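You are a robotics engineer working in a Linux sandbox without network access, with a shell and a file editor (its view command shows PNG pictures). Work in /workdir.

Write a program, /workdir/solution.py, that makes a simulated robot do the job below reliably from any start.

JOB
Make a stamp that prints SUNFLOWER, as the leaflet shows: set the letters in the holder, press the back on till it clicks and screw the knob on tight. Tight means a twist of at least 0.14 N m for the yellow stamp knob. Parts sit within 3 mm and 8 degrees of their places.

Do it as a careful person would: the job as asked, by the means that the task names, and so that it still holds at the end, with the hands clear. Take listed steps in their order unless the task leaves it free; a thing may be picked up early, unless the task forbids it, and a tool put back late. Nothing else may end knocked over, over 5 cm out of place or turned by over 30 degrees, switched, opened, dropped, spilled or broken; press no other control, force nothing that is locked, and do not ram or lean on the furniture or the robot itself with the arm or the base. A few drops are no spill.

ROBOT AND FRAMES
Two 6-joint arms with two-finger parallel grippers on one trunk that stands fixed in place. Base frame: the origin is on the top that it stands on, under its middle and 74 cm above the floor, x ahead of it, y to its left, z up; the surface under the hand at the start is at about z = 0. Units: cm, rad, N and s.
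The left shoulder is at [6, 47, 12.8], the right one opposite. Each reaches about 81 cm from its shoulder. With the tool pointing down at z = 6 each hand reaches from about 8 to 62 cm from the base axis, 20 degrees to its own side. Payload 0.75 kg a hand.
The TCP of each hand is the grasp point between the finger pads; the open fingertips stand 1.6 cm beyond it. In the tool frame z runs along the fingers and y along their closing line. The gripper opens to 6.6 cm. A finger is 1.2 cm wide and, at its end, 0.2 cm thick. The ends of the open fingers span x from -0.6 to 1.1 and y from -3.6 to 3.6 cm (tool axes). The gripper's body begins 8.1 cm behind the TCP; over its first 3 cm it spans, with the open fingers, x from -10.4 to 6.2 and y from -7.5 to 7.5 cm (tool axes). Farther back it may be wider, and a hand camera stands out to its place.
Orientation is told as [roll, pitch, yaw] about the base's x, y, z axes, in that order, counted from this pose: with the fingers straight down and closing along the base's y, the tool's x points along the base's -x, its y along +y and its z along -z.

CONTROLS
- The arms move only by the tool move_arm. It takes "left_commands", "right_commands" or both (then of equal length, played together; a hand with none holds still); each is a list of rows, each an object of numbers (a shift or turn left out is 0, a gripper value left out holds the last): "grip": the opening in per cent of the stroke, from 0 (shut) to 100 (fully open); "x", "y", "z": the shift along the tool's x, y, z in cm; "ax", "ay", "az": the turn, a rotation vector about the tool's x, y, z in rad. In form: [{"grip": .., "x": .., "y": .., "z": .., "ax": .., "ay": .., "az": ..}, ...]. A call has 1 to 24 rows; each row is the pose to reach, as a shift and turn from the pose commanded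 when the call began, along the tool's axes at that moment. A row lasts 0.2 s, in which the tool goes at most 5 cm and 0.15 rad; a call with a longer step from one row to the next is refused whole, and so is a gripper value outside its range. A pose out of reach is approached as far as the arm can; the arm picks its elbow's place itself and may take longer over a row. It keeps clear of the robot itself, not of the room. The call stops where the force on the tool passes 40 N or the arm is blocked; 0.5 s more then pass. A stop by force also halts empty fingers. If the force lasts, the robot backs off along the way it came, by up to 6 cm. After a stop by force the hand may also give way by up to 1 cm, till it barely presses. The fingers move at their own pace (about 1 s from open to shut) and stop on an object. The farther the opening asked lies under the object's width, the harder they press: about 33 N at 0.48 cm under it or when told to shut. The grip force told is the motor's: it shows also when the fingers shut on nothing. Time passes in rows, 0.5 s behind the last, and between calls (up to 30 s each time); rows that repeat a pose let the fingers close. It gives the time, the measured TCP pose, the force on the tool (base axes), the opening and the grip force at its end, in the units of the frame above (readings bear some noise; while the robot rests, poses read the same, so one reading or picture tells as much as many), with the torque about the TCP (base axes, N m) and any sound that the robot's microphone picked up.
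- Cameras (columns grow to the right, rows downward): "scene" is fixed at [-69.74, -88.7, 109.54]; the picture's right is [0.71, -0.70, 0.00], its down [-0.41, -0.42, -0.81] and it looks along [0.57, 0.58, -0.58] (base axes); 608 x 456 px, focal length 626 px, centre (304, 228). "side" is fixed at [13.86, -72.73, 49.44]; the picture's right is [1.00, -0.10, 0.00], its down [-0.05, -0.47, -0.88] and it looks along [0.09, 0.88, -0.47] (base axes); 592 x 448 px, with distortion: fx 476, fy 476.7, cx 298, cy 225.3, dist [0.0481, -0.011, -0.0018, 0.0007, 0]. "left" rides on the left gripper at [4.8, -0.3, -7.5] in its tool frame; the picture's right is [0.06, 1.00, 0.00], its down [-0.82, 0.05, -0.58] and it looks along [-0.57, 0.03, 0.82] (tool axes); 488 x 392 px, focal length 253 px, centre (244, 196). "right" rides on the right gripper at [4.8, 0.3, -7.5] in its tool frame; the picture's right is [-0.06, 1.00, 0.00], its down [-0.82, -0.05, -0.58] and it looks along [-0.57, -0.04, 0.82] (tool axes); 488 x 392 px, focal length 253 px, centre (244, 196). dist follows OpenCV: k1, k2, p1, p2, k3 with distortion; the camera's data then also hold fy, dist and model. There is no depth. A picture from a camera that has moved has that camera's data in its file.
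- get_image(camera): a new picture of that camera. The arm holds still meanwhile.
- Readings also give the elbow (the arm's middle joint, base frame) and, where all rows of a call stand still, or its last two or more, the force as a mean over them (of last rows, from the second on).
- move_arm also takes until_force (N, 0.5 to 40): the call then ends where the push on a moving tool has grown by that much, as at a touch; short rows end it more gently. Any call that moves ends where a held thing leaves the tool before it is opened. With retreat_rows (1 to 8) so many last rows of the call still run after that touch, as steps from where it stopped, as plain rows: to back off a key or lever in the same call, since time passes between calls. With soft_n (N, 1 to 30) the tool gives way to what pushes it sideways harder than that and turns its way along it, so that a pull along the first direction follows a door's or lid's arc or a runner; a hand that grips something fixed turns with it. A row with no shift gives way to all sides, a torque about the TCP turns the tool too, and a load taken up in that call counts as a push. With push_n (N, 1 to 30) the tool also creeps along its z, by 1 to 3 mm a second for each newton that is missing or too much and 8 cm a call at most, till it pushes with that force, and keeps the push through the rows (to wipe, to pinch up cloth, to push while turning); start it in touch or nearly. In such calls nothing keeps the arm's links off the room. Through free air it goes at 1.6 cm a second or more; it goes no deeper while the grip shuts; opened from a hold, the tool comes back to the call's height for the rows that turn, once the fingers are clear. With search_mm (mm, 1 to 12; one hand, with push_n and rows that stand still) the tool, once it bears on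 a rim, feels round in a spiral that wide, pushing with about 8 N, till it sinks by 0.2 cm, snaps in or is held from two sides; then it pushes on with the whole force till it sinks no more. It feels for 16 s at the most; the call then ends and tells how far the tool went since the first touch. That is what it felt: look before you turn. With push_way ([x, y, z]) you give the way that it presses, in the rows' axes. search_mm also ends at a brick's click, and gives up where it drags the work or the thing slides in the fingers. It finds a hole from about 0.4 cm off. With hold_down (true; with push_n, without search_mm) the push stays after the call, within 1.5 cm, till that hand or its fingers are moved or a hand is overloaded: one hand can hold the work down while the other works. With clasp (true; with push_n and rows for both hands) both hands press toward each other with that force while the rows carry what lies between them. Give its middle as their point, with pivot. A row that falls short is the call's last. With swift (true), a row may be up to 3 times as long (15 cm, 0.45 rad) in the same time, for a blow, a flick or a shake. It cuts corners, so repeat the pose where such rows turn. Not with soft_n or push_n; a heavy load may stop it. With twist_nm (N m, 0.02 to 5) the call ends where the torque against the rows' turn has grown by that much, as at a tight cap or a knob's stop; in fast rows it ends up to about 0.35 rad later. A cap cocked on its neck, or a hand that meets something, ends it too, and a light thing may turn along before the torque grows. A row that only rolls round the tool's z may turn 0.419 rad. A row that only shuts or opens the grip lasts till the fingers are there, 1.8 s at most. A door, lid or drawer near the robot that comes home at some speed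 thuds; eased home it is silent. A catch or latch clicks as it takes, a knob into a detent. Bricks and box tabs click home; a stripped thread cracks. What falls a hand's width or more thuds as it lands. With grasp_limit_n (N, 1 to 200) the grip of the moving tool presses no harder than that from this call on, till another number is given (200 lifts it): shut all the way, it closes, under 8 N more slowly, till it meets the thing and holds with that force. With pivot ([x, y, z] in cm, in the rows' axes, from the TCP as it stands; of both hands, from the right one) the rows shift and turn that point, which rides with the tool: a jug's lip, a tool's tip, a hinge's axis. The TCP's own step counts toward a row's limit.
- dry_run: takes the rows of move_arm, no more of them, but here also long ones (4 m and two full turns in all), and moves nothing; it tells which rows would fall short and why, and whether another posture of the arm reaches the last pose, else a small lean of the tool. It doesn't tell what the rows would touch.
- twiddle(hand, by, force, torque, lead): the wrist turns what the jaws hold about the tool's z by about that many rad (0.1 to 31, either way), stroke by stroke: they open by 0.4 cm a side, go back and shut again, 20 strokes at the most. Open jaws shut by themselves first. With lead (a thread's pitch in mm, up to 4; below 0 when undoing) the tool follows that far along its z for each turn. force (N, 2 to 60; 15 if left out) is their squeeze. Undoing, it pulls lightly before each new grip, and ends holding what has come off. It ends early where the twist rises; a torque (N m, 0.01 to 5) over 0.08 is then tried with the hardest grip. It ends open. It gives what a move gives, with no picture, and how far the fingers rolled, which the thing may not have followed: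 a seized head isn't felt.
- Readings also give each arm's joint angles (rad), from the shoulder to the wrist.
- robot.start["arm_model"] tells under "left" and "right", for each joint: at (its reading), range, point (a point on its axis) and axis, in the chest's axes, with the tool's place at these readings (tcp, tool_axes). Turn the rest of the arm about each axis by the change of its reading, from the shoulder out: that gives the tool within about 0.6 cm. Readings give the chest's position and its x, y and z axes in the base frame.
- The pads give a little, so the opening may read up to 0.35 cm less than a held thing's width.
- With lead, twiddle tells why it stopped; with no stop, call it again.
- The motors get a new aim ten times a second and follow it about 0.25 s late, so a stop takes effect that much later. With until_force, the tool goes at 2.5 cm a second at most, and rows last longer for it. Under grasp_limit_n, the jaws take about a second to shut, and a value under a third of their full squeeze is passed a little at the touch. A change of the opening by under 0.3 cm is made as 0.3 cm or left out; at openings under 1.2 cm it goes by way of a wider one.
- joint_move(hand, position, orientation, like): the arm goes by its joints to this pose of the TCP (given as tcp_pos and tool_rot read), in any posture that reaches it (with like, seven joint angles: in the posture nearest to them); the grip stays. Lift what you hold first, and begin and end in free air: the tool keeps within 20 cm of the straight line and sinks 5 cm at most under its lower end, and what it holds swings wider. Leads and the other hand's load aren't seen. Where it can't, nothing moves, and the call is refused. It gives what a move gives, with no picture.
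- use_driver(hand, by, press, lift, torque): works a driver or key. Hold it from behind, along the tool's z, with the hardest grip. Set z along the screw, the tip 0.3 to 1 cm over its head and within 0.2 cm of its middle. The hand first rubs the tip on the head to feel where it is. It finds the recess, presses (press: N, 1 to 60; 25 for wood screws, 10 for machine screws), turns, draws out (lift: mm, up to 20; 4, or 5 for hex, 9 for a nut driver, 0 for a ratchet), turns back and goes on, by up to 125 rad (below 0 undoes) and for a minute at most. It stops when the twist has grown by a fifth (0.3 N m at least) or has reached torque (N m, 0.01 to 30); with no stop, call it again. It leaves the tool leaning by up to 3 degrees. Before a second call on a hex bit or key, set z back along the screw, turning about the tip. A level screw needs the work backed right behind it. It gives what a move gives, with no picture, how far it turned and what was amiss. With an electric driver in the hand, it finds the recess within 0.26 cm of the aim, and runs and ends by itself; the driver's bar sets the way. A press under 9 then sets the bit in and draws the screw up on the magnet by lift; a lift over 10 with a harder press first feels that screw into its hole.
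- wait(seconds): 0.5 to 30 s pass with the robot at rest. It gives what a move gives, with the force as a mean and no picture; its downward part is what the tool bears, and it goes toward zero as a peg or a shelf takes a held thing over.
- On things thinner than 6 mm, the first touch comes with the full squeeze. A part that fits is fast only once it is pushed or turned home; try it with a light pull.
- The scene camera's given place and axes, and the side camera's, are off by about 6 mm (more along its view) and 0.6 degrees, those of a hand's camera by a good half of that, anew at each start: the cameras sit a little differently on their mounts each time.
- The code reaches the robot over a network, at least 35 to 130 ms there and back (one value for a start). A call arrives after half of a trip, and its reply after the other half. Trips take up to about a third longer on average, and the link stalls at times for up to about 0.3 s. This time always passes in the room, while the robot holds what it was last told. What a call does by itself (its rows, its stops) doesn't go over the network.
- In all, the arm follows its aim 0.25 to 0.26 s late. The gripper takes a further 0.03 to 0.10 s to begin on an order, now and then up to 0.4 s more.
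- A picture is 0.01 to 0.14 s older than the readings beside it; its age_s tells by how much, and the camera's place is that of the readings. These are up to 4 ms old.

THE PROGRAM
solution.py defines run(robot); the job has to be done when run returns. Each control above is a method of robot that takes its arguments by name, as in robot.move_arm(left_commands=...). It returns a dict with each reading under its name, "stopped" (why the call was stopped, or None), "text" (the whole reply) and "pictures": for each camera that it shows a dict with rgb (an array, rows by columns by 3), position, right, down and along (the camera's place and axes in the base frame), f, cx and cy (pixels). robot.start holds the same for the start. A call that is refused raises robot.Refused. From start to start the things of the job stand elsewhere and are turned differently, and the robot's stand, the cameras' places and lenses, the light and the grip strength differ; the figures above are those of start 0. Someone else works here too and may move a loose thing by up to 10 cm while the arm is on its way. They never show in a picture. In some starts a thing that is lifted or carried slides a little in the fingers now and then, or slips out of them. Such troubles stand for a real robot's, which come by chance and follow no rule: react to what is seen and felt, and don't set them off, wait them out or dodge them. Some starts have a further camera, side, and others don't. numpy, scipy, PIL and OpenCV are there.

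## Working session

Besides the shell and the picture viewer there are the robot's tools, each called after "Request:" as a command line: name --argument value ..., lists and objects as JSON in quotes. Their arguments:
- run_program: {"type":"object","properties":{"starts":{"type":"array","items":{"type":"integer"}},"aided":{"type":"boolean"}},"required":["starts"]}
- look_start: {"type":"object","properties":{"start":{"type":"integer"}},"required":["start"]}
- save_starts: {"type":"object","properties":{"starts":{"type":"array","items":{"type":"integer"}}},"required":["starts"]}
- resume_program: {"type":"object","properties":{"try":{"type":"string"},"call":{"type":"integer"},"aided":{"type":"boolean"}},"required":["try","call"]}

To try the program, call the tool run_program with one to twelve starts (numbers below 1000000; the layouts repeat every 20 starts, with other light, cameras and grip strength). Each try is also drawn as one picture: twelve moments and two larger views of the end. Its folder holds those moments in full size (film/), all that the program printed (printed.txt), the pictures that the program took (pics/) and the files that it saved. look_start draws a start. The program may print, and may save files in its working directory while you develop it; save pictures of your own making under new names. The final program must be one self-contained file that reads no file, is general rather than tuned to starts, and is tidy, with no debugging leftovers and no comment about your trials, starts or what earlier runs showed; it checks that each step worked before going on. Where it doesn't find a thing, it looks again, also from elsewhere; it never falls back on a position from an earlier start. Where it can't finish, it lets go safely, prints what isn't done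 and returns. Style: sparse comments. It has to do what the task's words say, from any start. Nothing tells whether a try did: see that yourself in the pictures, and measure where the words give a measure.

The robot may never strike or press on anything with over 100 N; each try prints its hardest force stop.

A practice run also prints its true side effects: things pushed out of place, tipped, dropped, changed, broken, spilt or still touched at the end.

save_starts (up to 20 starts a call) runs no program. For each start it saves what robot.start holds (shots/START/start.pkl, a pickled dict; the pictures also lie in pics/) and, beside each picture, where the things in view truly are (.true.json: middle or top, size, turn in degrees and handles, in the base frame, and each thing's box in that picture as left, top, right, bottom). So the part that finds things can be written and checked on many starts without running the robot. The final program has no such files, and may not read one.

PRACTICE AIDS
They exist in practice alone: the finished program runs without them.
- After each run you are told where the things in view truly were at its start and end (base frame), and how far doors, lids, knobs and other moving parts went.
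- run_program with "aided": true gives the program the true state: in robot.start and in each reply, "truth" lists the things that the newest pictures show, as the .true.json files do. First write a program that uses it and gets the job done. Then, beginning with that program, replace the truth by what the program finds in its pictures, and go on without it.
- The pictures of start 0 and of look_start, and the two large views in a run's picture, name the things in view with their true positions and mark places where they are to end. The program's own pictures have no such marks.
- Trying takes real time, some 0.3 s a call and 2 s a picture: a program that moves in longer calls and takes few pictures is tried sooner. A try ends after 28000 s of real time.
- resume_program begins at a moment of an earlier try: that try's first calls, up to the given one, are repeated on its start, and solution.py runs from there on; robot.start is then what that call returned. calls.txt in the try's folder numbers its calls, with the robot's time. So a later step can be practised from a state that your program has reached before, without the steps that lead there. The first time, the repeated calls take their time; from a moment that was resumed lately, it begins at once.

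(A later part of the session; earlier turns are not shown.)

```bash
cd /workdir; cat src/i_job.py
```

```text
# ----------------------------------------------------------------- the job

SLOT_DEPTH = RIM_Z - NECK_LENGTH - SEATED_Z
ROLL_END = 2.8
TIGHT = 0.33
KNOB_HOLD = inv(tool_at(2.9 * EZ, 0))


class Job:
    def __init__(self, robot):
        self.world = World(robot)
        self.tight = False

    # Moving and looking

    def travel(self, arm, T, grip=None):
        for other in self.world.arms:
            if other is not arm:
                self.park(other)
        self.swing(arm, T, grip)

    def swing(self, arm, T, grip=None):
        if not arm.synced:
            arm.sync()
        goal = arm.joints(T)
        path = route(self.world, arm, goal)
        if path is None:
            path = route(self.world, arm, arm.joints(self.world.base @ tool_at((34, 28 * arm.sign, 24), 0)))
            if path is not None:
                arm.swing(path)
                path = route(self.world, arm, goal)
        if path is None:
            raise Setback('no clear way for the arm')
        arm.swing(path, grip)

    def park(self, arm):
        T = self.world.base @ tool_at((34, 50 * arm.sign, 26), 0)
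        if norm(arm.tool()[:3, 3] - T[:3, 3]) > 6:
            self.swing(arm, T)

    def above(self, arm, T):
        """T, raised till the hand and its load are over everything."""
        T = T if arm.load else approach(T)[0]
        return raised(T, max(self.world.ceiling() - self.lowest(arm, T), 0))

    def lowest(self, arm, T):
        points = HAND_POINTS if not arm.load else np.r_[HAND_POINTS, apply(arm.grip, arm.load.shape.vertices)]
        return apply(T, points)[:, 2].min()

    def rise(self, arm):
        T = arm.tool()
        if self.lowest(arm, T) < self.world.ceiling() - 0.2:
            arm.line(*[] if arm.load else approach(T)[:-1], self.above(arm, T))

    def view(self, points, normals, weights, near, least):
        """Takes the most telling picture of the points, unless it would gain less than least."""
        for gain, arm, T in itertools.islice(viewpoints(self.world, points, normals, weights, near), 1):
            if gain >= least:
                self.travel(arm, T, STROKE)
                self.world.look(arm)
                return True
        return False

    def scan(self, least):
        world = self.world
        return self.view(world.cells, EZ, world.unseen + 1e-6, 34, least)

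    def inspect(self, part):
        part.inspections += 1
        points = apply(part.T, [part.shape.middle, (0, 0, part.shape.vertices[:, 2].max())])
        self.view(points, np.array([EZ, part.T[:3, 2]]), np.array([1.0, 2.0]), 20, 0)

    def find(self, shape, letter=None):
        """The part, seen well enough to go for it. Looks closer, then farther afield, till it is."""
        world = self.world
        for _ in range(30):
            parts = [p for p in world.parts if p.shape is shape and not p.fitted]
            if letter:
                parts = sorted((p for p in parts if p.lead(letter) > -SURE), key=lambda p: -p.lead(letter))
            for part in parts:
                plain = part.resting and part.T[2, 2] > 0.9
                known = not letter or part.reads(letter) or not plain and part.lead(letter) > SURE
                if known and (plain or part.nearest < 22):
                    return part
            unclear = [p for p in parts if p.inspections < 3]
            hints = sorted((h for h in world.hints if h[1] is shape), key=lambda h: -h[0])
            if unclear:
                self.inspect(unclear[0])
            elif self.scan(8):
                continue
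            elif hints:
                point = hints[0][2]
                if all(norm(p.middle() - point) > 2 for p in world.parts):
                    self.view(point[None], EZ, np.ones(1), 20, 0)
                world.hints = [h for h in world.hints if norm(h[2] - point) > 3]
            elif not self.scan(2):
                world.unseen += 0.6
                for part in world.parts:
                    part.inspections = 0
        for part in [p for p in world.parts if p.shape is shape and not p.fitted]:
            world.lose(part)
        raise Setback('it was not found')

    # Picking up and putting down

    def pick(self, arm, part, grasp, letter):
        world = self.world

        def recheck(planned):
            world.look(arm)
            change = gap(planned, part.T @ grasp.T)
            if part not in world.parts or norm(change[:3]) > 1.5 or norm(change[3:]) > 0.3:
                raise Setback('it is not where it was seen')
            if letter and part.lead(letter) < SURE:
                raise Setback('from close by the peg reads otherwise')
            if self.knob_height(part) is not None:
                raise Setback('it is on the stud already')
            return part.T @ grasp.T

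        T = part.T @ grasp.T
        opening = grasp.span + next((more for more in (1.4, 1.0)
                                     if clearance(world, arm, T, grasp.span + more, part) > 0.25), 0.7)
        arm.synced = False
        self.travel(arm, self.above(arm, T), opening)
        T = recheck(T)
        if clearance(world, arm, T, opening, part) < 0.03:
            raise Setback('there is no room for the fingers')
        astray = norm((arm.tool() - self.above(arm, T))[:2, 3]) > 0.25
        arm.line(*[self.above(arm, T)] * int(astray), *approach(raised(T, 0.1)), step=1)
        T = recheck(T)
        if norm((arm.tool() - T)[:3, 3]) > 0.7:
            world.lose(part)
            raise Setback('the fingers did not get round it')
        arm.settle(T, 0.08, 0.12, 3)
        arm.shut()
        if not grasp.width - 0.45 < arm.width < grasp.span + 0.15:
            arm.open(opening)
            world.lose(part)
            raise Setback('the grip missed it')
        arm.load, arm.grip = part, centred(inv(arm.tool()) @ part.T, part.shape)
        self.rise(arm)
        self.watch(arm)

    def watch(self, arm):
        """Looks at the load and what lies under it."""
        view = self.world.look(arm)
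        if arm.width < 0.8:
            raise Setback('it slipped out')
        return view

    def release(self, arm, T, slide=0):
        arm.open(min(arm.width + 0.9, STROKE))
        arm.load.expect(T, slide)
        arm.load = None
        self.rise(arm)
        self.world.look(arm)

    def letting_go(self, arm, T):
        """The tool's pose for putting the load down at T, and the room around the hand there."""
        tool, opening = T @ inv(arm.grip), arm.width + 0.9
        tool = raised(tool, max(MAT_TOP + 0.1 - min(f.heights().min() for f in fingers_at(tool, opening)), 0))
        return tool, clearance(self.world, arm, tool, opening, arm.load)

    def put_down(self, arm, T):
        self.travel(arm, self.above(arm, T @ inv(arm.grip)))
        self.watch(arm)
        tool, free = self.letting_go(arm, T)
        if room(self.world, arm.load, T) < 0.8 or free < -0.15:
            raise Setback('the place to put it down is not free')
        arm.line(raised(tool, 0.6), step=1.2)
        self.watch(arm)
        arm.line(raised(self.letting_go(arm, T)[0], -0.08), step=0.25, hold=1)
        self.release(arm, T)

    def recover(self):
        """Leaves both hands empty and clear of the table, and looks for what has fallen."""
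        world = self.world
        for arm in world.arms:
            part = arm.load
            if part:
                arm.shut()
                if arm.width < 0.8:
                    part.T = arm.tool() @ arm.grip
                    world.lose(part)
                    arm.load, world.fallen = None, part.shape
                    arm.open(1.3)
                elif part.shape is KNOB:
                    world.look(arm)
                    if self.knob_height(part, 2 if arm.grip_seen else 3.5) is not None:
                        self.release(arm, world.holder.T @ pose((STUD_FOOT + 0.5) * EZ), 0.5)
            self.rise(arm)
            if arm.load:
                self.watch(arm)
                self.put_down(arm, self.nearest_stop(arm))
            elif part:
                self.view(corners((-3, 0, 3), (-3, 0, 3), [3]) + part.middle() * (1, 1, 0), EZ, np.ones(9), 22, 0)

    def nearest_stop(self, arm):
        """A place for the load: a proper one if the hand can get there, else one for it as it is held."""
        part, here = arm.load, arm.tool()
        for ways in (stances(part), [pose(R=part.T[:3, :3])]):
            stops = np.array(stopovers(self.world, part, ways, here[:2, 3]))
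            if not len(stops):
                continue
            tools = stops @ inv(arm.grip)
            cost = strain(arm, tools) + norm(tools[:, :3, 3] - here[:3, 3], axis=1) / 10 + 3 * (stops[:, 2, 2] < 0.9)
            for i in np.argsort(cost)[:np.isfinite(cost).sum()]:
                tool, free = self.letting_go(arm, stops[i])
                if free > 0.08 and tool[2, 3] - tools[i, 2, 3] < 1:
                    return stops[i]
        raise Setback('there is no place to put it down')

    def fetch(self, shape, letter, targets):
        """Gets the part into a hand that can fit it, by stopovers if need be. Returns the arm and the target."""
        for _ in range(5):
            part = self.find(shape, letter)
            leg = plan(self.world, part, [self.world.holder.T @ T for T in targets])
            if not leg:
                self.inspect(part)
                raise Setback('no way was found to grip and place it')
            arm, grasp, stop, index = leg
            self.pick(arm, part, grasp, letter)
            if stop is None:
                return arm, targets[index]
            self.put_down(arm, stop)
        raise Setback('it cannot be brought within reach')

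    # Fitting

    def lower(self, arm, target, height, across):
        """Brings the load to that height over its target (a function of nothing) and squarely above it."""
        def tool():
            return raised(target(), height) @ inv(arm.grip)

        astray = norm((arm.tool() - tool())[:2, 3]) > 0.15
        arm.line(*[raised(tool(), arm.tool()[2, 3] - tool()[2, 3])] * int(astray), tool(), step=0.8)
        self.watch(arm)
        if not arm.grip_seen or abs(self.height(arm, target) - height - 0.3) > 1:
            raise Setback('it has shifted in the fingers')
        arm.settle(tool(), across, 0.15)

    def height(self, arm, target):
        return (arm.tool() @ arm.grip - target())[2, 3]

    def hover(self, arm, target):
        self.travel(arm, self.above(arm, target() @ inv(arm.grip)))
        view = self.watch(arm)
        if self.world.contrast(view, self.world.holder) < -0.3:
            raise Setback('the holder is not in its place')
        if clearance(self.world, arm, raised(target(), 0.4) @ inv(arm.grip), arm.width + 0.7, arm.load) < 0:
            raise Setback('there is no room for the fingers')

    def feel_in(self, arm, target, rim, depth):
        """Dips the load past the height of a rim, at points on a spiral till it goes in. Returns whether it did."""
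        first = self.world.rng.uniform(0, 2 * np.pi)
        for k in range(8):
            radius, angle = 0.05 * np.sqrt(k), first + GOLDEN_ANGLE * k
            T = pose((radius * np.cos(angle), radius * np.sin(angle), rim)) @ target() @ inv(arm.grip)
            arm.line(raised(T, 0.3), step=0.35)
            arm.settle(raised(T, 0.3), 0.05, 0.2)
            arm.line(raised(T, -depth), step=0.25, hold=1)
            if self.height(arm, target) < rim - depth / 2:
                return True
        return False

    def target(self, place):
        return lambda: self.world.holder.T @ place

    def rests_at(self, part, place):
        miss = gap(self.world.holder.T @ place, part.T)
        return part in self.world.parts and norm(miss[:2]) < 0.3 and abs(miss[2]) < 0.3 and norm(miss[3:]) < 8 * DEG

    def unset_slots(self):
        taken = [p.T[1, 3] for p in self.world.parts if p.fitted]
        return [slot for slot, y in enumerate(SLOT_Y) if all(abs(y - other) > 0.5 for other in taken)]

    def set_letter(self, slot):
        letter = WORD[slot]
        places = [flat(0, SLOT_Y[slot], SEATED_Z, yaw) for yaw in (0, np.pi)[:1 + (letter in HALF_TURN_ALIKE)]]
        arm, place = self.fetch(PEG, letter, places)
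        peg = arm.load
        if not peg.reads(letter):
            raise Setback('it is not sure which way round the peg is')
        self.insert_peg(arm, self.target(place))
        if not (self.rests_at(peg, place) and peg.reads(letter)):
            raise Setback('it is not down in its slot')
        peg.expect(self.world.holder.T @ place)
        peg.fitted = True

    def insert_peg(self, arm, target):
        self.hover(arm, target)
        self.lower(arm, target, PEG_LENGTH + 0.3, 0.15)
        for _ in range(3):
            self.lower(arm, target, SLOT_DEPTH + 1.2, 0.08)
            if self.feel_in(arm, target, SLOT_DEPTH, 0.55):
                arm.line(raised(target(), 0.3) @ inv(arm.grip), step=0.3)
                return self.release(arm, target(), 0.25)
        raise Setback('it does not go in')

    def press_back(self):
        world = self.world
        arm, place = self.fetch(BACK, None, [flat(0, 0, POST_Z, yaw) for yaw in (0, np.pi)])
        target, arm.clicked = self.target(place), False
        self.hover(arm, target)
        if self.unset_slots():
            raise Setback('a letter has left its slot')
        try:
            for _ in range(3):
                self.lower(arm, target, PIN_Z - POST_Z + 0.35, 0.1)
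                if self.feel_in(arm, target, PIN_Z - POST_Z, 0.9):
                    self.press(arm)
                if arm.clicked:
                    return
            raise Setback('it does not click home')
        finally:
            if arm.clicked:
                world.holder.shape = STAMP
                world.parts = [p for p in world.parts if not p.fitted and p is not arm.load]
                self.release(arm, target())

    def press(self, arm):
        for force in (8, 14, 19, 23, 27, 30, 32):
            if not arm.clicked:
                arm.bear(force)
        arm.bear(10)
        arm.bear(0)

    def knob_height(self, part, most=1.2):
        """How far a knob on the stud still stands above the back; None for anything else."""
        D = inv(self.world.holder.T) @ part.T
        height = D[2, 3] - STUD_FOOT
        on_stud = norm(D[:2, 3]) < 0.45 and D[2, 2] > 0.97 and -0.5 < height < most
        return np.clip(height, 0, 0.75) if on_stud and part.shape is KNOB and part in self.world.parts else None

    def wound_back(self, arm, hold):
        """The knob's place on the back at which the wrist has its whole stroke before it."""
        tool = self.world.holder.T @ pose(STUD_FOOT * EZ) @ inv(hold)
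        return flat(0, 0, STUD_FOOT, arm.solve(tool[None])[0][0, 5] + ROLL_END)

    def start_knob(self):
        arm, _ = self.fetch(KNOB, None, [flat(0, 0, STUD_FOOT, yaw) for yaw in TWELFTHS])
        knob, target = arm.load, self.target(self.wound_back(arm, arm.grip))
        self.hover(arm, target)
        self.lower(arm, target, STUD_TOP - BACK_THICKNESS + 0.35, 0.04)
        for height in np.arange(0.75, 0.1, -0.15):
            arm.line(raised(target(), height) @ inv(arm.grip), hold=1)
            if self.height(arm, target) > height + 0.15:
                break
        try:
            self.stroke(arm)
        finally:
            self.release(arm, raised(target(), 0.55), 0.2)
        return knob

    def screw_knob(self):
        world = self.world
        knob = self.find(KNOB)
        if self.knob_height(knob) is None:
            knob = self.start_knob()
        arm = min(world.arms, key=lambda a: norm(a.tool()[:3, 3] - knob.middle()))
        target = self.target(self.wound_back(arm, KNOB_HOLD))

        def tool():
            height = self.knob_height(knob)
            if height is None:
                raise Setback('it is not on the stud')
            knob.expect(raised(target(), height), 0.15)
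            return knob.T @ inv(KNOB_HOLD)

        self.travel(arm, self.above(arm, tool()), KNOB_WIDTH + 1.2)
        world.look(arm)
        arm.line(self.above(arm, tool()), tool(), step=0.8)
        stiff = False
        for _ in range(14):
            world.look(arm)
            arm.settle(tool(), 0.08, 0.2)
            try:
                if stiff and self.tighten(arm):
                    break
                stiff = self.stroke(arm)
            finally:
                arm.open(KNOB_WIDTH + 1.2)
            arm.settle(raised(arm.tool(), (tool() - arm.tool())[2, 3]), 0.3, 0.3, 2)
            arm.roll(-ROLL_END - arm.q[5])
        else:
            raise Setback('it does not get tight')
        self.rise(arm)
        world.look(arm)
        height = self.knob_height(knob)
        if height is None or height > 0.35:
            raise Setback('it has not come down on the back')
        self.tight = True

    def stroke(self, arm):
        """Turns the knob with a light grip. Returns whether it became stiff."""
        arm.shut(15)
        return bool(arm.roll(ROLL_END - arm.q[5], 0.08, 0.25, twist_nm=0.09))

    def tighten(self, arm):
        arm.shut()
        for _ in range(40):
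            arm.roll(0.015 if arm.wrench()[5] > 0.1 else 0.04)
            if arm.wrench()[5] > TIGHT:
                return True
        return False

    # The whole job

    def open_steps(self):
        """What can be done next, by what is lacking till it is."""
        if self.world.holder.shape is STAMP:
            return {} if self.tight else {'the knob is not tight': self.screw_knob}
        letters = {f'the letter {WORD[slot]} is not set': functools.partial(self.set_letter, slot)
                   for slot in self.unset_slots()}
        return letters or {'the back is not on': self.press_back}

    def make(self):
        failures = Counter()
        while steps := self.open_steps():
            lack = min(steps, key=lambda step: failures[step] // 3)
            if failures[lack] >= 12:
                print('Not done:', ', '.join(steps) + '; the steps after that were left out.')
                return
            try:
                self.recover()
                steps[lack]()
            except (Setback, ValueError) as why:
                print(f'Setback while {lack}: {why}')
                failures[lack] += 1

    def withdraw(self):
        for _ in range(4):
            with contextlib.suppress(Setback, ValueError):
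                self.recover()
                for arm in self.world.arms:
                    self.park(arm)
                return
        print('Not done: the hands could not be drawn back.')


def run(robot):
    job = Job(robot)
    try:
        job.make()
    finally:
        job.withdraw()
```

```bash
cd /workdir; cat src/g_world.py; cat src/c_models.py
```

```text
# --------------------------------------------------------------- the world

NEAR = 26


def centred(grip, shape):
    """The pose in the tool's frame nearest to grip at which both pads lie flat on the shape."""
    closing = grip[1, :3]
    k = abs(closing).argmax()
    normal = unit(closing * (1, 1, 0)) if shape is KNOB and k < 2 else np.sign(closing[k]) * np.eye(3)[k]
    grip = pose(EZ) @ spin(np.cross(grip[:3, :3] @ normal, EY)) @ pose(-EZ) @ grip
    return pose(-apply(grip, BACK_THICKNESS / 2 * EZ if shape is BACK else shape.middle) * EY) @ grip


def outdoes(view, rival, part):
    """Whether the picture shows a part clearly better at its rival's pose."""
    old, new = rate(view, part.shape, np.array([part.T, rival.T]))
    overturned = part.shape is BACK and rival.T[2, 2] < 0.85
    return new > old + 2.5 and rival.share > part.share + (0.25 if overturned else -0.05)


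class World:
    """What the hand cameras have shown of the table."""

    def __init__(self, robot):
        self.robot, self.rng = robot, np.random.default_rng(0)
        self.base = inv(find_board(robot.start['pictures']))
        self.arms = [Arm(robot, side, self.base) for side in ('left', 'right')]
        self.board, self.holder = Thing(BOARD, np.eye(4)), Thing(HOLDER, HOLDER_HOME)
        self.leaflet = Thing(LEAFLET, np.eye(4))
        self.parts, self.hints, self.fallen = [], [], None
        self.cells = corners(np.arange(-33, 22, 3), np.arange(-48, 49, 3), [2])
        self.unseen = 1.0 * (abs(self.cells[:, :2] - (-4.5, 0)) < (19, 38)).all(1)
        for arm in self.arms:
            self.look(arm, robot.start['pictures'][arm.side])

    def things(self):
        return [self.board, self.holder] + self.parts

    def others(self, part):
        """What the part may rest on."""
        return [t for t in self.things() if t is not part and (t.shape is not part.shape or t.shape is PEG)
                and all(t is not arm.load for arm in self.arms)]

    def furniture(self, arm):
        shift = pose(arm.errors[6:])
        return [self.leaflet, Thing(TRUNK, shift @ self.base), Thing(SHOULDER, shift @ arm.stand)]

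    def ceiling(self):
        """The height above which a hand and its load pass over everything, also a fallen part not seen since."""
        standing = [t for t in self.things() if all(t is not arm.load for arm in self.arms)]
        return max(t.heights().max() for t in standing) + (4 if self.fallen else 1.3)

    def lose(self, part):
        """Forgets a part, and marks the table around it for another search."""
        self.parts.remove(part)
        self.unseen += 3 * np.exp(-0.5 * (norm((self.cells - part.middle())[:, :2], axis=1) / 7) ** 2)

    def look(self, arm, picture=None):
        view = View(picture or self.robot.get_image(camera=arm.side)['pictures'][arm.side])
        view.fingers = fingers_at(inv(arm.mount), arm.width)
        if self.locate(arm, view):
            for part in list(self.parts):
                if part.shape is PEG and part.T[2, 2] < 0.9 and part is not arm.load:
                    self.reconsider(view, part)
            self.discover(view)
            for part in self.parts:
                if part.shape is PEG and not part.fitted:
                    read_peg(view, part, self.things())
                    if part is not arm.load:
                        orient_peg(part)
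            uv, depth = view.project(self.cells)
            clear = view.cast(uv, self.things())[0] > depth - 1
            self.unseen *= 1 - sight(arm, view.T[None], self.cells, EZ, 34)[0] * np.where(clear, 0.95, 0.5)
        return view

    def locate(self, arm, view):
        """Fits the camera, then each known part, then all together. Returns whether the picture made sense."""
        expected, J, covariance = arm.expected_camera()
        camera = (view, expected, np.linalg.inv(covariance))
        fixed = [(view, t, self.things()) for t in (self.board, self.holder)]
        vague = np.trace(covariance[:3, :3])
        for widen in (1, 4, 16):
            view.T = expected
            if vague > 0.3 or widen > 1:
                view.T = search_pose(view, self.board, covariance * widen, self.rng)
            self.carry(arm, view)
            reaches = (8, 5, 3, 2) if vague * widen > 0.1 else (4, 2.5)
            share, count = align([(view, expected, camera[2] / widen)], fixed, reaches)[1][0]
            if share > 0.35 or count < 40 * share:
                break
        else:
            view.T = expected
            self.carry(arm, view)
            return False
        self.carry(arm, view)
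        holder = self.holder.T
        movers = [camera, (self.holder, HOLDER_HOME, sigmas((0.05, 0.05, 0.01), (0.1, 0.4, 0.3)))]
        movers += filter(None, [self.track(view, part) for part in list(self.parts) if part is not arm.load])
        seen = [self.board] + [thing for thing, _, _ in movers[1:]]
        H, shares = align(movers, [(view, thing, self.things()) for thing in seen], (2, 1.5))
        doubts = np.linalg.inv(H)
        for i, (part, _, _) in enumerate(movers[2:], 2):
            part.doubt = doubts[6 * i:6 * i + 6, 6 * i:6 * i + 6]
            self.land(view, part)
        if shares[1, 1] < 25:
            self.holder.T = holder
        arm.learn(view.T, expected, J, covariance, shares[0, 1] > 60)
        if arm.load:
            self.track_load(arm, view)
        return True

    def land(self, view, part):
        """Slides a part in a free pose along the line of sight, out of what bears it or down onto it."""
        if not part.resting:
            points, ray = apply(part.T, part.shape.vertices), unit(part.middle() - view.T[:3, 3])
            apart = min(part.distance(t) for t in self.others(part))
            drop = min((points[:, 2] - ground(points)).min(), apart - np.clip(apart, -0.15, 0))
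            part.T = pose(ray * np.clip(drop / max(-ray[2], 0.5), -0.5, 0.5)) @ part.T

    def carry(self, arm, view):
        if arm.load:
            arm.load.T = view.T @ inv(arm.mount) @ arm.grip

    def refit(self, view, part, doubt, astray):
        """Fits a part near its pose or, failing that, farther astray. Returns the share found and the prior used."""
        def shake(poses, scale):
            return poses @ nudges(self.rng.multivariate_normal(np.zeros(6), astray * scale ** 2, len(poses)))

        start, results = part.T, []
        for prior in (doubt, doubt + astray):
            if results:
                part.T = hunt(view, part.shape, shake(np.tile(start, (1500, 1, 1)), 1), shake, (0.4, 0.2, 0.1))
            mover = (part, part.T, np.linalg.inv(prior))
            share, count = align([mover], [(view, part, self.things())], (3, 2, 1.5))[1][0]
            results.append((share * min(count / 8, 1) - 0.1 * len(results), part.T, mover))
            if results[-1][0] > 0.7:
                break
        share, part.T, mover = max(results, key=lambda result: result[0])
        return share, mover

    def track(self, view, part):
        part.share = 0
        uv, depth = view.project(part.middle())
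        if not view.inside(uv, -part.shape.radius * view.f / max(depth, 1)):
            return None
        expected = len(visible_edges(view, part, self.things(), 3.0).points)
        if expected < 14:
            return None
        before = part.T
        drift = part.drift(0.02 if part.fitted else 0.1)
        share, mover = self.refit(view, part, part.doubt + drift, 16 * drift + 4 * part.doubt)
        distance = norm(part.middle() - view.T[:3, 3])
        if not part.fitted and (self.contrast(view, part) < -0.5
                                or part.shape is BACK and self.stud_shows(view, part.T) < 0):
            share = 0
        part.share = share
        if share > 0.5 and (distance < 17 and expected >= 50 or self.pinned(view, part)):
            part.nearest = min(part.nearest, distance)
            return mover
        part.T = before
        if expected >= 25 and (share < 0.2 and self.contrast(view, part) < -0.4 if part.fitted else share < 0.4):
            self.lose(part)
        return None

    def pinned(self, view, part):
        """Whether the picture by itself tells where the part is."""
        edges = visible_edges(view, part, self.things(), 3.0)
        marks = find_marks(view, part, edges, 1.5)
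        residual, _, J = misfit(view, part, marks)
        loose = part.drift(2) + part.doubt
        doubt = np.linalg.inv(J.T * trust(residual, marks, 1.5) @ J / PIXEL_SIGMA ** 2 + np.linalg.inv(loose))
        return np.trace(doubt[:3, :3]) < 0.3 ** 2

    def track_load(self, arm, view):
        part = arm.load
        arm.grip = centred(arm.grip, part.shape)
        self.carry(arm, view)
        A = adjoint(inv(arm.grip) @ pose(EZ))
        doubt, astray = (A @ np.linalg.inv(sigmas((shift, 0.02, shift), (0.5, angle, 0.5))) @ A.T
                         for shift, angle in ((0.12, 2), (0.5, 15)))
        share, _ = self.refit(view, part, doubt, astray)
        arm.grip_seen = share > 0.45
        if arm.grip_seen:
            arm.grip = arm.mount @ inv(view.T) @ part.T
        self.carry(arm, view)

    def chart(self, view):
        """Per pixel: the stuff that it should show, and whether an unknown part may show there."""
        u, v = np.meshgrid(*(np.arange(1, n, 3) for n in view.size))
        _, which, stuff, _ = view.cast(np.c_[u.ravel(), v.ravel()], self.things() + [self.leaflet])
        stuff, free = (cv2.resize(np.uint8(a).reshape(u.shape), view.size.tolist(), interpolation=cv2.INTER_NEAREST)
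                       for a in (stuff, (which == 0) | (which == 1) & (stuff != ANY)))
        for back in (part for part in self.parts if part.shape is BACK):
            uv, depth = view.project(apply(back.T, 1.7 * EZ))
            cv2.circle(stuff, uv.astype(int).tolist(), int(0.6 * view.f / max(depth, 5)), YELLOW, -1)
        return stuff, morph(free & (stuff != YELLOW), cv2.MORPH_ERODE, 3)

    def discover(self, view):
        known, tries = list(self.parts), Counter()
        for uv, shape, anchor, stances in seeds(view, *self.chart(view), self.rng):
            around = uv + 1.5 * corners((-1, 0, 1), (-1, 0, 1), [0])[:, :2]
            twins = [part for part in self.parts if part.shape is shape and shape is not PEG]
            if ((view.cast(around, [part for part in self.parts if part not in known])[1] >= 0).any()
                    or any(arm.load in twins for arm in self.arms)
                    or shape is BACK and (tries[anchor] >= 2 or self.holder.shape is STAMP)):
                continue
            tries[anchor] += 1
            part = self.identify(view, shape, uv, anchor, stances)
            if part and all(outdoes(view, part, twin) for twin in twins):
                self.parts = [p for p in self.parts if p not in twins] + [part]
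                if self.fallen is shape:
                    self.fallen = None

    def reconsider(self, view, peg):
        """Fits a lying peg afresh, as one that was taken end for end is followed almost as well."""
        uv, depth = view.project(peg.middle())
        if view.inside(uv) and 1 < depth < NEAR:
            self.parts.remove(peg)
            rival = self.identify(view, PEG, uv, (PEG.middle, (0.5, 0.5, 1)), (np.pi / 2, None)[:2 - peg.resting])
            other = rival and (rival.T[:3, 2] @ peg.T[:3, 2] < 0.9 or norm(rival.middle() - peg.middle()) > 0.5)
            self.parts.append(rival if other and outdoes(view, rival, peg) else peg)

    def identify(self, view, shape, uv, anchor, stances):
        """The part that explains a seed, if one does. Likelier stances are favoured."""
        others = self.others(Thing(shape, None))
        heights, found = relief(others), []
        for rank, stance in enumerate(stances):
            T = guess_pose(view, shape, uv, anchor, stance, heights, self.rng)
            if T is None or norm(self.cells[:, :2] - T[:2, 3], axis=1).min() > 3:
                continue
            part = Thing(shape, T, stance is not None and shape is not BACK)
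            if shape is PEG and part.distance(self.holder) < 0.1:
                part.resting = False
            prior = (part, T, np.linalg.inv(part.drift(0.5)))
            H, [(share, count)] = align([prior], [(view, part, self.things())], (3, 2, 1.5))
            part.doubt, part.nearest, part.share = np.linalg.inv(H), norm(part.middle() - view.T[:3, 3]), share
            score = rate(view, shape, part.T[None])[0] + count / 25
            self.land(view, part)
            apart = min(part.distance(t) for t in others)
            fits = (share > (0.76 if stance is None else 0.65) and count >= (30 if shape is BACK else 14)
                    and score > 13 and apart > -0.3
                    and (self.contrast(view, part) > -0.35 if part.resting
                         else apart < 0.5 and self.plausible(view, part)))
            found.append((fits, score + 10 * share - 2.5 * min(rank, 2), part))
            if fits and share > 0.8 and part.resting:
                break
        fits, merit, part = max(found, key=lambda entry: entry[:2], default=(False, 0, None))
        if not fits and merit > 10 and all(norm(part.middle() - p) > 3 for _, _, p in self.hints):
            self.hints.append((merit, shape, part.middle()))
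        return part if fits else None

    def plausible(self, view, part):
        """A part in a free pose has to be seen well, lie above the ground and stand out by its colours."""
        points = apply(part.T, part.shape.vertices)
        if part.shape is BACK:
            sure = self.orient_back(view, part) > 0
        else:
            sure = part.nearest < NEAR and view.inside(view.project(points)[0]).all()
        return sure and (points[:, 2] > ground(points) - 0.3).all() and self.contrast(view, part, 0.5) > 0.1

    def orient_back(self, view, part):
        """Turns the back over if its stud or, failing that, its tilt speaks for it. Returns how sure that is."""
        flip = pose(BACK_THICKNESS * EZ, turn(np.pi * EY))
        own, other = (self.stud_shows(view, T) for T in (part.T, part.T @ flip))
        if other > max(own, 0) or own == other == 0 and part.T[2, 2] < -0.85:
            part.T, part.doubt, own, other = part.T @ flip, adjoint(flip) @ part.doubt @ adjoint(flip).T, other, own
        return own or -other or part.T[2, 2] - 0.85

    def stud_shows(self, view, T):
        """1 if the stud of a back at T shows, -1 if it should and does not, 0 if it is out of sight."""
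        uv, depth = view.project(apply(T, spread(BACK_THICKNESS * EZ, STUD_TOP * EZ, 0.1)))
        others = [t for t in self.things() if t.shape is not BACK]
        _, which, stuff, _ = view.cast(uv, [Thing(BACK, T)] + others + view.hand())
        due = (which == 0) & (stuff == YELLOW) & view.inside(uv, 12) & (depth > 1) & (depth < NEAR - 3)
        if due.sum() < 4:
            return 0
        brass = morph(view.brass, cv2.MORPH_DILATE, 2 * int(0.4 * view.f / depth.mean()) + 1)
        return 1 if sample(np.uint8(brass), uv[due]).any() else -1

    def contrast(self, view, part, on_wood=0):
        """How much better the colours suit the part than what is behind it."""
        points = apply(part.T, part.shape.vertices)
        uv = view.project(self.rng.dirichlet(np.full(len(points), 0.1), 200) @ points)[0]
        others = [t for t in self.things() if t is not part and (t.shape is not part.shape or t.shape is PEG)]
        _, which, stuff, _ = view.cast(uv, [part] + others + view.hand())
        _, thing, behind, _ = view.cast(uv, others)
        suits, rows = view.suit(uv), np.nonzero((which == 0) & view.inside(uv))[0]
        rival = np.where((thing == 0) & (behind == WOOD), on_wood, suits[np.arange(len(uv)), behind])
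        return (suits[rows, stuff[rows]] - rival[rows]).sum() / max(len(rows), 50)


def sight(arm, cameras, points, normals, near):
    """How well the arm's camera, at each of its poses, would show each point; near is the distance wanted."""
    lens = arm.lens
    rays = points - cameras[:, None, :3, 3]
    c = rays @ cameras[:, :3, :3]
    uv = (c[..., :2] / np.maximum(c[..., 2:], 0.1) * lens.f + lens.centre).clip(-9, 999)
    facing = -(unit(rays) * normals).sum(2)
    return sample(arm.window, uv) * ramp(norm(rays, axis=2), near + 4, near - 6) * ramp(facing, 0.2, 0.7)


# ------------------------------------------------------------------ models
# All places are in the board's frame: origin on the table under its middle, axes like the robot's.

WORD, HALF_TURN_ALIKE = 'SUNFLOWER', 'SNO'
SURE = 4.0
MAT_TOP = 0.89
BOARD_SIZE = (32.0, 72.0)
HOLDER_HOME = pose((-7.5, 0, 0))
SLOT_Y = [1.75 * (4 - i) for i in range(len(WORD))]
SLOT_WIDTH, RIM_Z, POST_Z, PIN_Z, PIN_Y = 1.56, 3.51, 5.52, 6.53, 9.2
PEG_WIDTH, PEG_LENGTH, NECK_LENGTH = 1.49, 4.3, 0.91
BACK_WIDTH, BACK_THICKNESS, STUD_TOP, KNOB_HEIGHT, KNOB_WIDTH = 2.56, 1.2, 2.1, 3.5, 3.18
STUD_FOOT = POST_Z + BACK_THICKNESS
ON_ITS_STUD, ON_ITS_STEM = 141 * DEG, 68 * DEG
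RACKS = list(itertools.product((-10, -3), (-21.5, 21.5)))
RACK_HOLES, RACK_Z, REST_Z, SEATED_Z, LEDGE_Z = (-4.5, 0, 4.5), 2.0, 1.68, 1.2, 2.05


def arc(x, y, rx, ry, start, end):
    return [(x + rx * np.cos(a), y + ry * np.sin(a)) for a in np.linspace(start, end, 16) * DEG]


GLYPHS = {
    'S': [arc(0, 0.52, 0.8, 0.52, 15, 265) + arc(0, -0.52, 0.87, 0.53, 85, -170)],
    'U': [[(-0.82, 1.05)] + arc(0, -0.3, 0.82, 0.75, 180, 360) + [(0.82, 1.05)]],
    'N': [[(-0.82, -1.05), (-0.82, 1.05), (-0.7, 1.05), (0.7, -1.05), (0.82, -1.05), (0.82, 1.05)]],
    'F': [[(-0.6, -1.05), (-0.6, 1), (0.85, 1)], [(-0.6, -0.1), (0.8, -0.1)]],
    'L': [[(-0.6, 1.05), (-0.6, -1), (0.85, -1)]],
    'O': [arc(0, 0, 1, 1.05, 0, 180) + arc(0, 0, 1, 1.05, 180, 360)],
    'W': [[(-1.38, 1.05), (-0.75, -1.05), (0, 1), (0.75, -1.05), (1.38, 1.05)]],
    'E': [[(0.8, 1), (-0.72, 1), (-0.72, -1), (0.85, -1)], [(-0.72, 0), (0.7, 0)]],
    'R': [[(-0.85, -1.05), (-0.85, 1)] + arc(0.2, 0.44, 0.62, 0.56, 90, -90) + [(-0.85, -0.12)],
          [(0.2, -0.15), (0.88, -1.05)]],
    'A': [[(-0.92, -1.05), (-0.08, 1.03), (0.08, 1.03), (0.92, -1.05)], [(-0.6, -0.42), (0.6, -0.42)]],
    'D': [[(-0.82, -1), (-0.82, 1)] + arc(0, 0, 0.92, 1, 90, -90) + [(-0.82, -1)]],
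    'Y': [[(-0.82, 1.05), (0, -0.15), (0.82, 1.05)], [(0, -0.15), (0, -1.05)]],
}


def comb(x, y, width, length, holes, hole, z, stuff):
    """A bar along y with square holes through it."""
    solids = [(corners((x + s * hole / 2, x + s * width / 2), (y - length / 2, y + length / 2), z), stuff)
              for s in (-1, 1)]
    ys = [-length / 2] + [h + s * hole / 2 for h in sorted(holes) for s in (-1, 1)] + [length / 2]
    return solids + [(corners((x - hole / 2, x + hole / 2), (y + a, y + b), z), stuff)
                     for a, b in zip(ys[::2], ys[1::2])]


def make_board():
    solids = [(block(0, 0, 400, 400, -1, 0), WOOD), (block(0, 0, *BOARD_SIZE, 0, MAT_TOP - 0.1), WOOD),
              (block(0, 0, *BOARD_SIZE, MAT_TOP - 0.1, MAT_TOP), MAT)]
    for x, y in RACKS:
        solids += comb(x, y, 2.8, 12.6, RACK_HOLES, 1.26, (MAT_TOP, RACK_Z), BROWN)
    solids += [(block(3, y, 0.8, 2, MAT_TOP, REST_Z), WOOD) for y in (-2.5, 10.5)]
    for s in (-1, 1):
        solids.append((corners((-9.6, -5.4), (s * 10.06, s * 11), (MAT_TOP, 2.68)), WOOD))
        solids += [(corners(x, (s * 8.2, s * 10.06), (MAT_TOP, 2.68)), WOOD) for x in ((-9.6, -8.86), (-6.14, -5.4))]
    grid = ([((x, -34, 0.9), (x, 34, 0.9)) for x in range(-14, 15, 2)]
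            + [((-14, y, 0.9), (14, y, 0.9)) for y in range(-34, 35, 2)])
    return Shape(solids, grid, step=0.12)


def make_holder():
    solids = comb(0, 0, 2.6, 16.86, SLOT_Y, SLOT_WIDTH, (1.72, RIM_Z), DARK)
    for s in (-1, 1):
        solids.append((corners((-1.3, 1.3), (s * 8.43, s * 10), (1.72, POST_Z)), DARK))
        solids.append((lathe(0, s * PIN_Y, [(0.33, POST_Z), (0.33, PIN_Z - 0.2), (0.15, PIN_Z)], 12), ANY))
    return Shape(solids)


def make_finger(s):
    """A finger in the tool's frame when the grip is shut; s is its side."""
    blade = np.array([(0.79, 0, 1.6), (0.79, 0.2, 1.6), (-0.18, 0, 1.58), (-0.18, 0.2, 1.58),
                      (1.92, 0.6, -4.0), (1.92, 2.64, -4.0), (-2.62, 0.68, -5.1), (-2.62, 2.9, -5.1)])
    root = corners((-3, 2.3), (0.6, 3.3), (-4.25, -8.1))
    return Shape([(blade * [1, s, 1], DARK), (root * [1, s, 1], ANY)])


def finger_outline(s):
    lines = (((0.85, 0.32, 1.32), (1.81, 2.4, -3.44)), ((-0.3, 0.03, 1.25), (-2.38, 0.61, -4.43)),
             ((0.6, 0, 1.596), (0.0, 0, 1.584)))
    return [np.array(line) * [1, s, 1] for line in lines]


BOARD, HOLDER = make_board(), make_holder()
FITTINGS = Shape(BOARD.solids[3:], step=1)
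PEG = Shape([(block(0, 0, PEG_WIDTH, PEG_WIDTH, NECK_LENGTH, PEG_LENGTH - 0.01), WOOD),
             (block(0, 0, PEG_WIDTH, PEG_WIDTH, PEG_LENGTH - 0.01, PEG_LENGTH), WHITE),
             (block(0, 0, 1.1, 1.1, 0.21, NECK_LENGTH), WOOD), (block(0, 0, 1.08, 1.08, 0, 0.21), RED)])
BACK = Shape(comb(0, 0, BACK_WIDTH, 19.98, (-PIN_Y, PIN_Y), 0.76, (0, BACK_THICKNESS), BROWN)
             + [(lathe(0, 0, [(0.25, BACK_THICKNESS), (0.25, STUD_TOP - 0.2), (0.19, STUD_TOP)], 12), YELLOW)])
KNOB = Shape([(lathe(0, 0, [(0.9, 1.12), (1.59, 1.72), (1.59, 3.05), (1.25, 3.4), (0.35, KNOB_HEIGHT)], 24), YELLOW),
              (lathe(0, 0, [(0.9, 0), (0.9, 1.12)], 24), ANY)])
STAMP = Shape(HOLDER.solids + [(v + POST_Z * EZ, stuff) for v, stuff in BACK.solids]
              + [(block(0, 0, PEG_WIDTH, 2 * SLOT_Y[0] + PEG_WIDTH, RIM_Z, POST_Z), WOOD)])
FINGERS = {s: make_finger(s) for s in (-1, 1)}
PALM = Shape([(corners(*box), DARK) for box in (
    ((-2.6, 2.6), (-7.5, 7.5), (-11.5, -8.1)), ((2.6, 6.2), (-1.5, 1.5), (-10, -6.8)),
    ((-11, -2.6), (-2.6, 2.6), (-14, -8.3)), ((-3.5, 3.5), (-3.5, 3.5), (-24, -11.5)))], step=1.5)
LEAFLET = Shape([(np.r_[corners((17.1, 37), (-21.5, 21.5), [0]), corners([32.4], (-21.5, 21.5), [27])], ANY)], step=9)
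TRUNK = Shape([(lathe(0, 0, [(5.6, 0), (5.6, 5.5), (4, 11)]), ANY),
               (np.vstack([lathe(-1.3, 0, [(2.2, 10)]), lathe(-17, 0, [(2.2, 60)])]), ANY)], step=9)
SHOULDER = Shape([(lathe(0, 0, [(10, -12.8), (10, 5)]), ANY)], step=9)


def fingers_at(tool, width):
    return [Thing(shape, tool @ pose((0, s * width / 2, 0))) for s, shape in FINGERS.items()]


def ground(p):
    return MAT_TOP * (abs(p[..., :2]) < np.array(BOARD_SIZE) / 2).all(-1)


SEATS = {PEG: np.r_[[(x, y + dy, RACK_Z - NECK_LENGTH) for x, y in RACKS for dy in RACK_HOLES],
                    apply(HOLDER_HOME, corners([0], SLOT_Y, (SEATED_Z, LEDGE_Z)))],
         KNOB: apply(HOLDER_HOME, [(0, 0, STUD_FOOT + 0.35)])}
RIBS = np.linspace(-9.9, 9.9, 22)
SKINS = {PEG: np.r_[corners((-0.68, 0.68), (-0.68, 0.68), np.linspace(NECK_LENGTH, PEG_LENGTH, 8)),
                    block(0, 0, 1, 1, 0, 0.45)],
         KNOB: KNOB.vertices[::2],
         BACK: np.r_[corners(RIBS, (-1.2, -0.4, 0.4, 1.2), (0, BACK_THICKNESS))[:, [1, 0, 2]], [STUD_TOP * EZ]]}


def stands(middles, levels, seats):
    """Whether parts with these middles and lowest levels stand on free ground or in one of the seats."""
    seated = (norm(middles[:, None, :2] - seats[:, :2], axis=2) < 0.7) & (abs(levels[:, None] - seats[:, 2]) < 0.01)
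    beside = (abs(middles - HOLDER_HOME[:3, 3])[:, :2] > (1.7, 10.4)).any(1)
    return seated.any(1) | beside & (abs(levels - ground(middles)) < 0.01)
```

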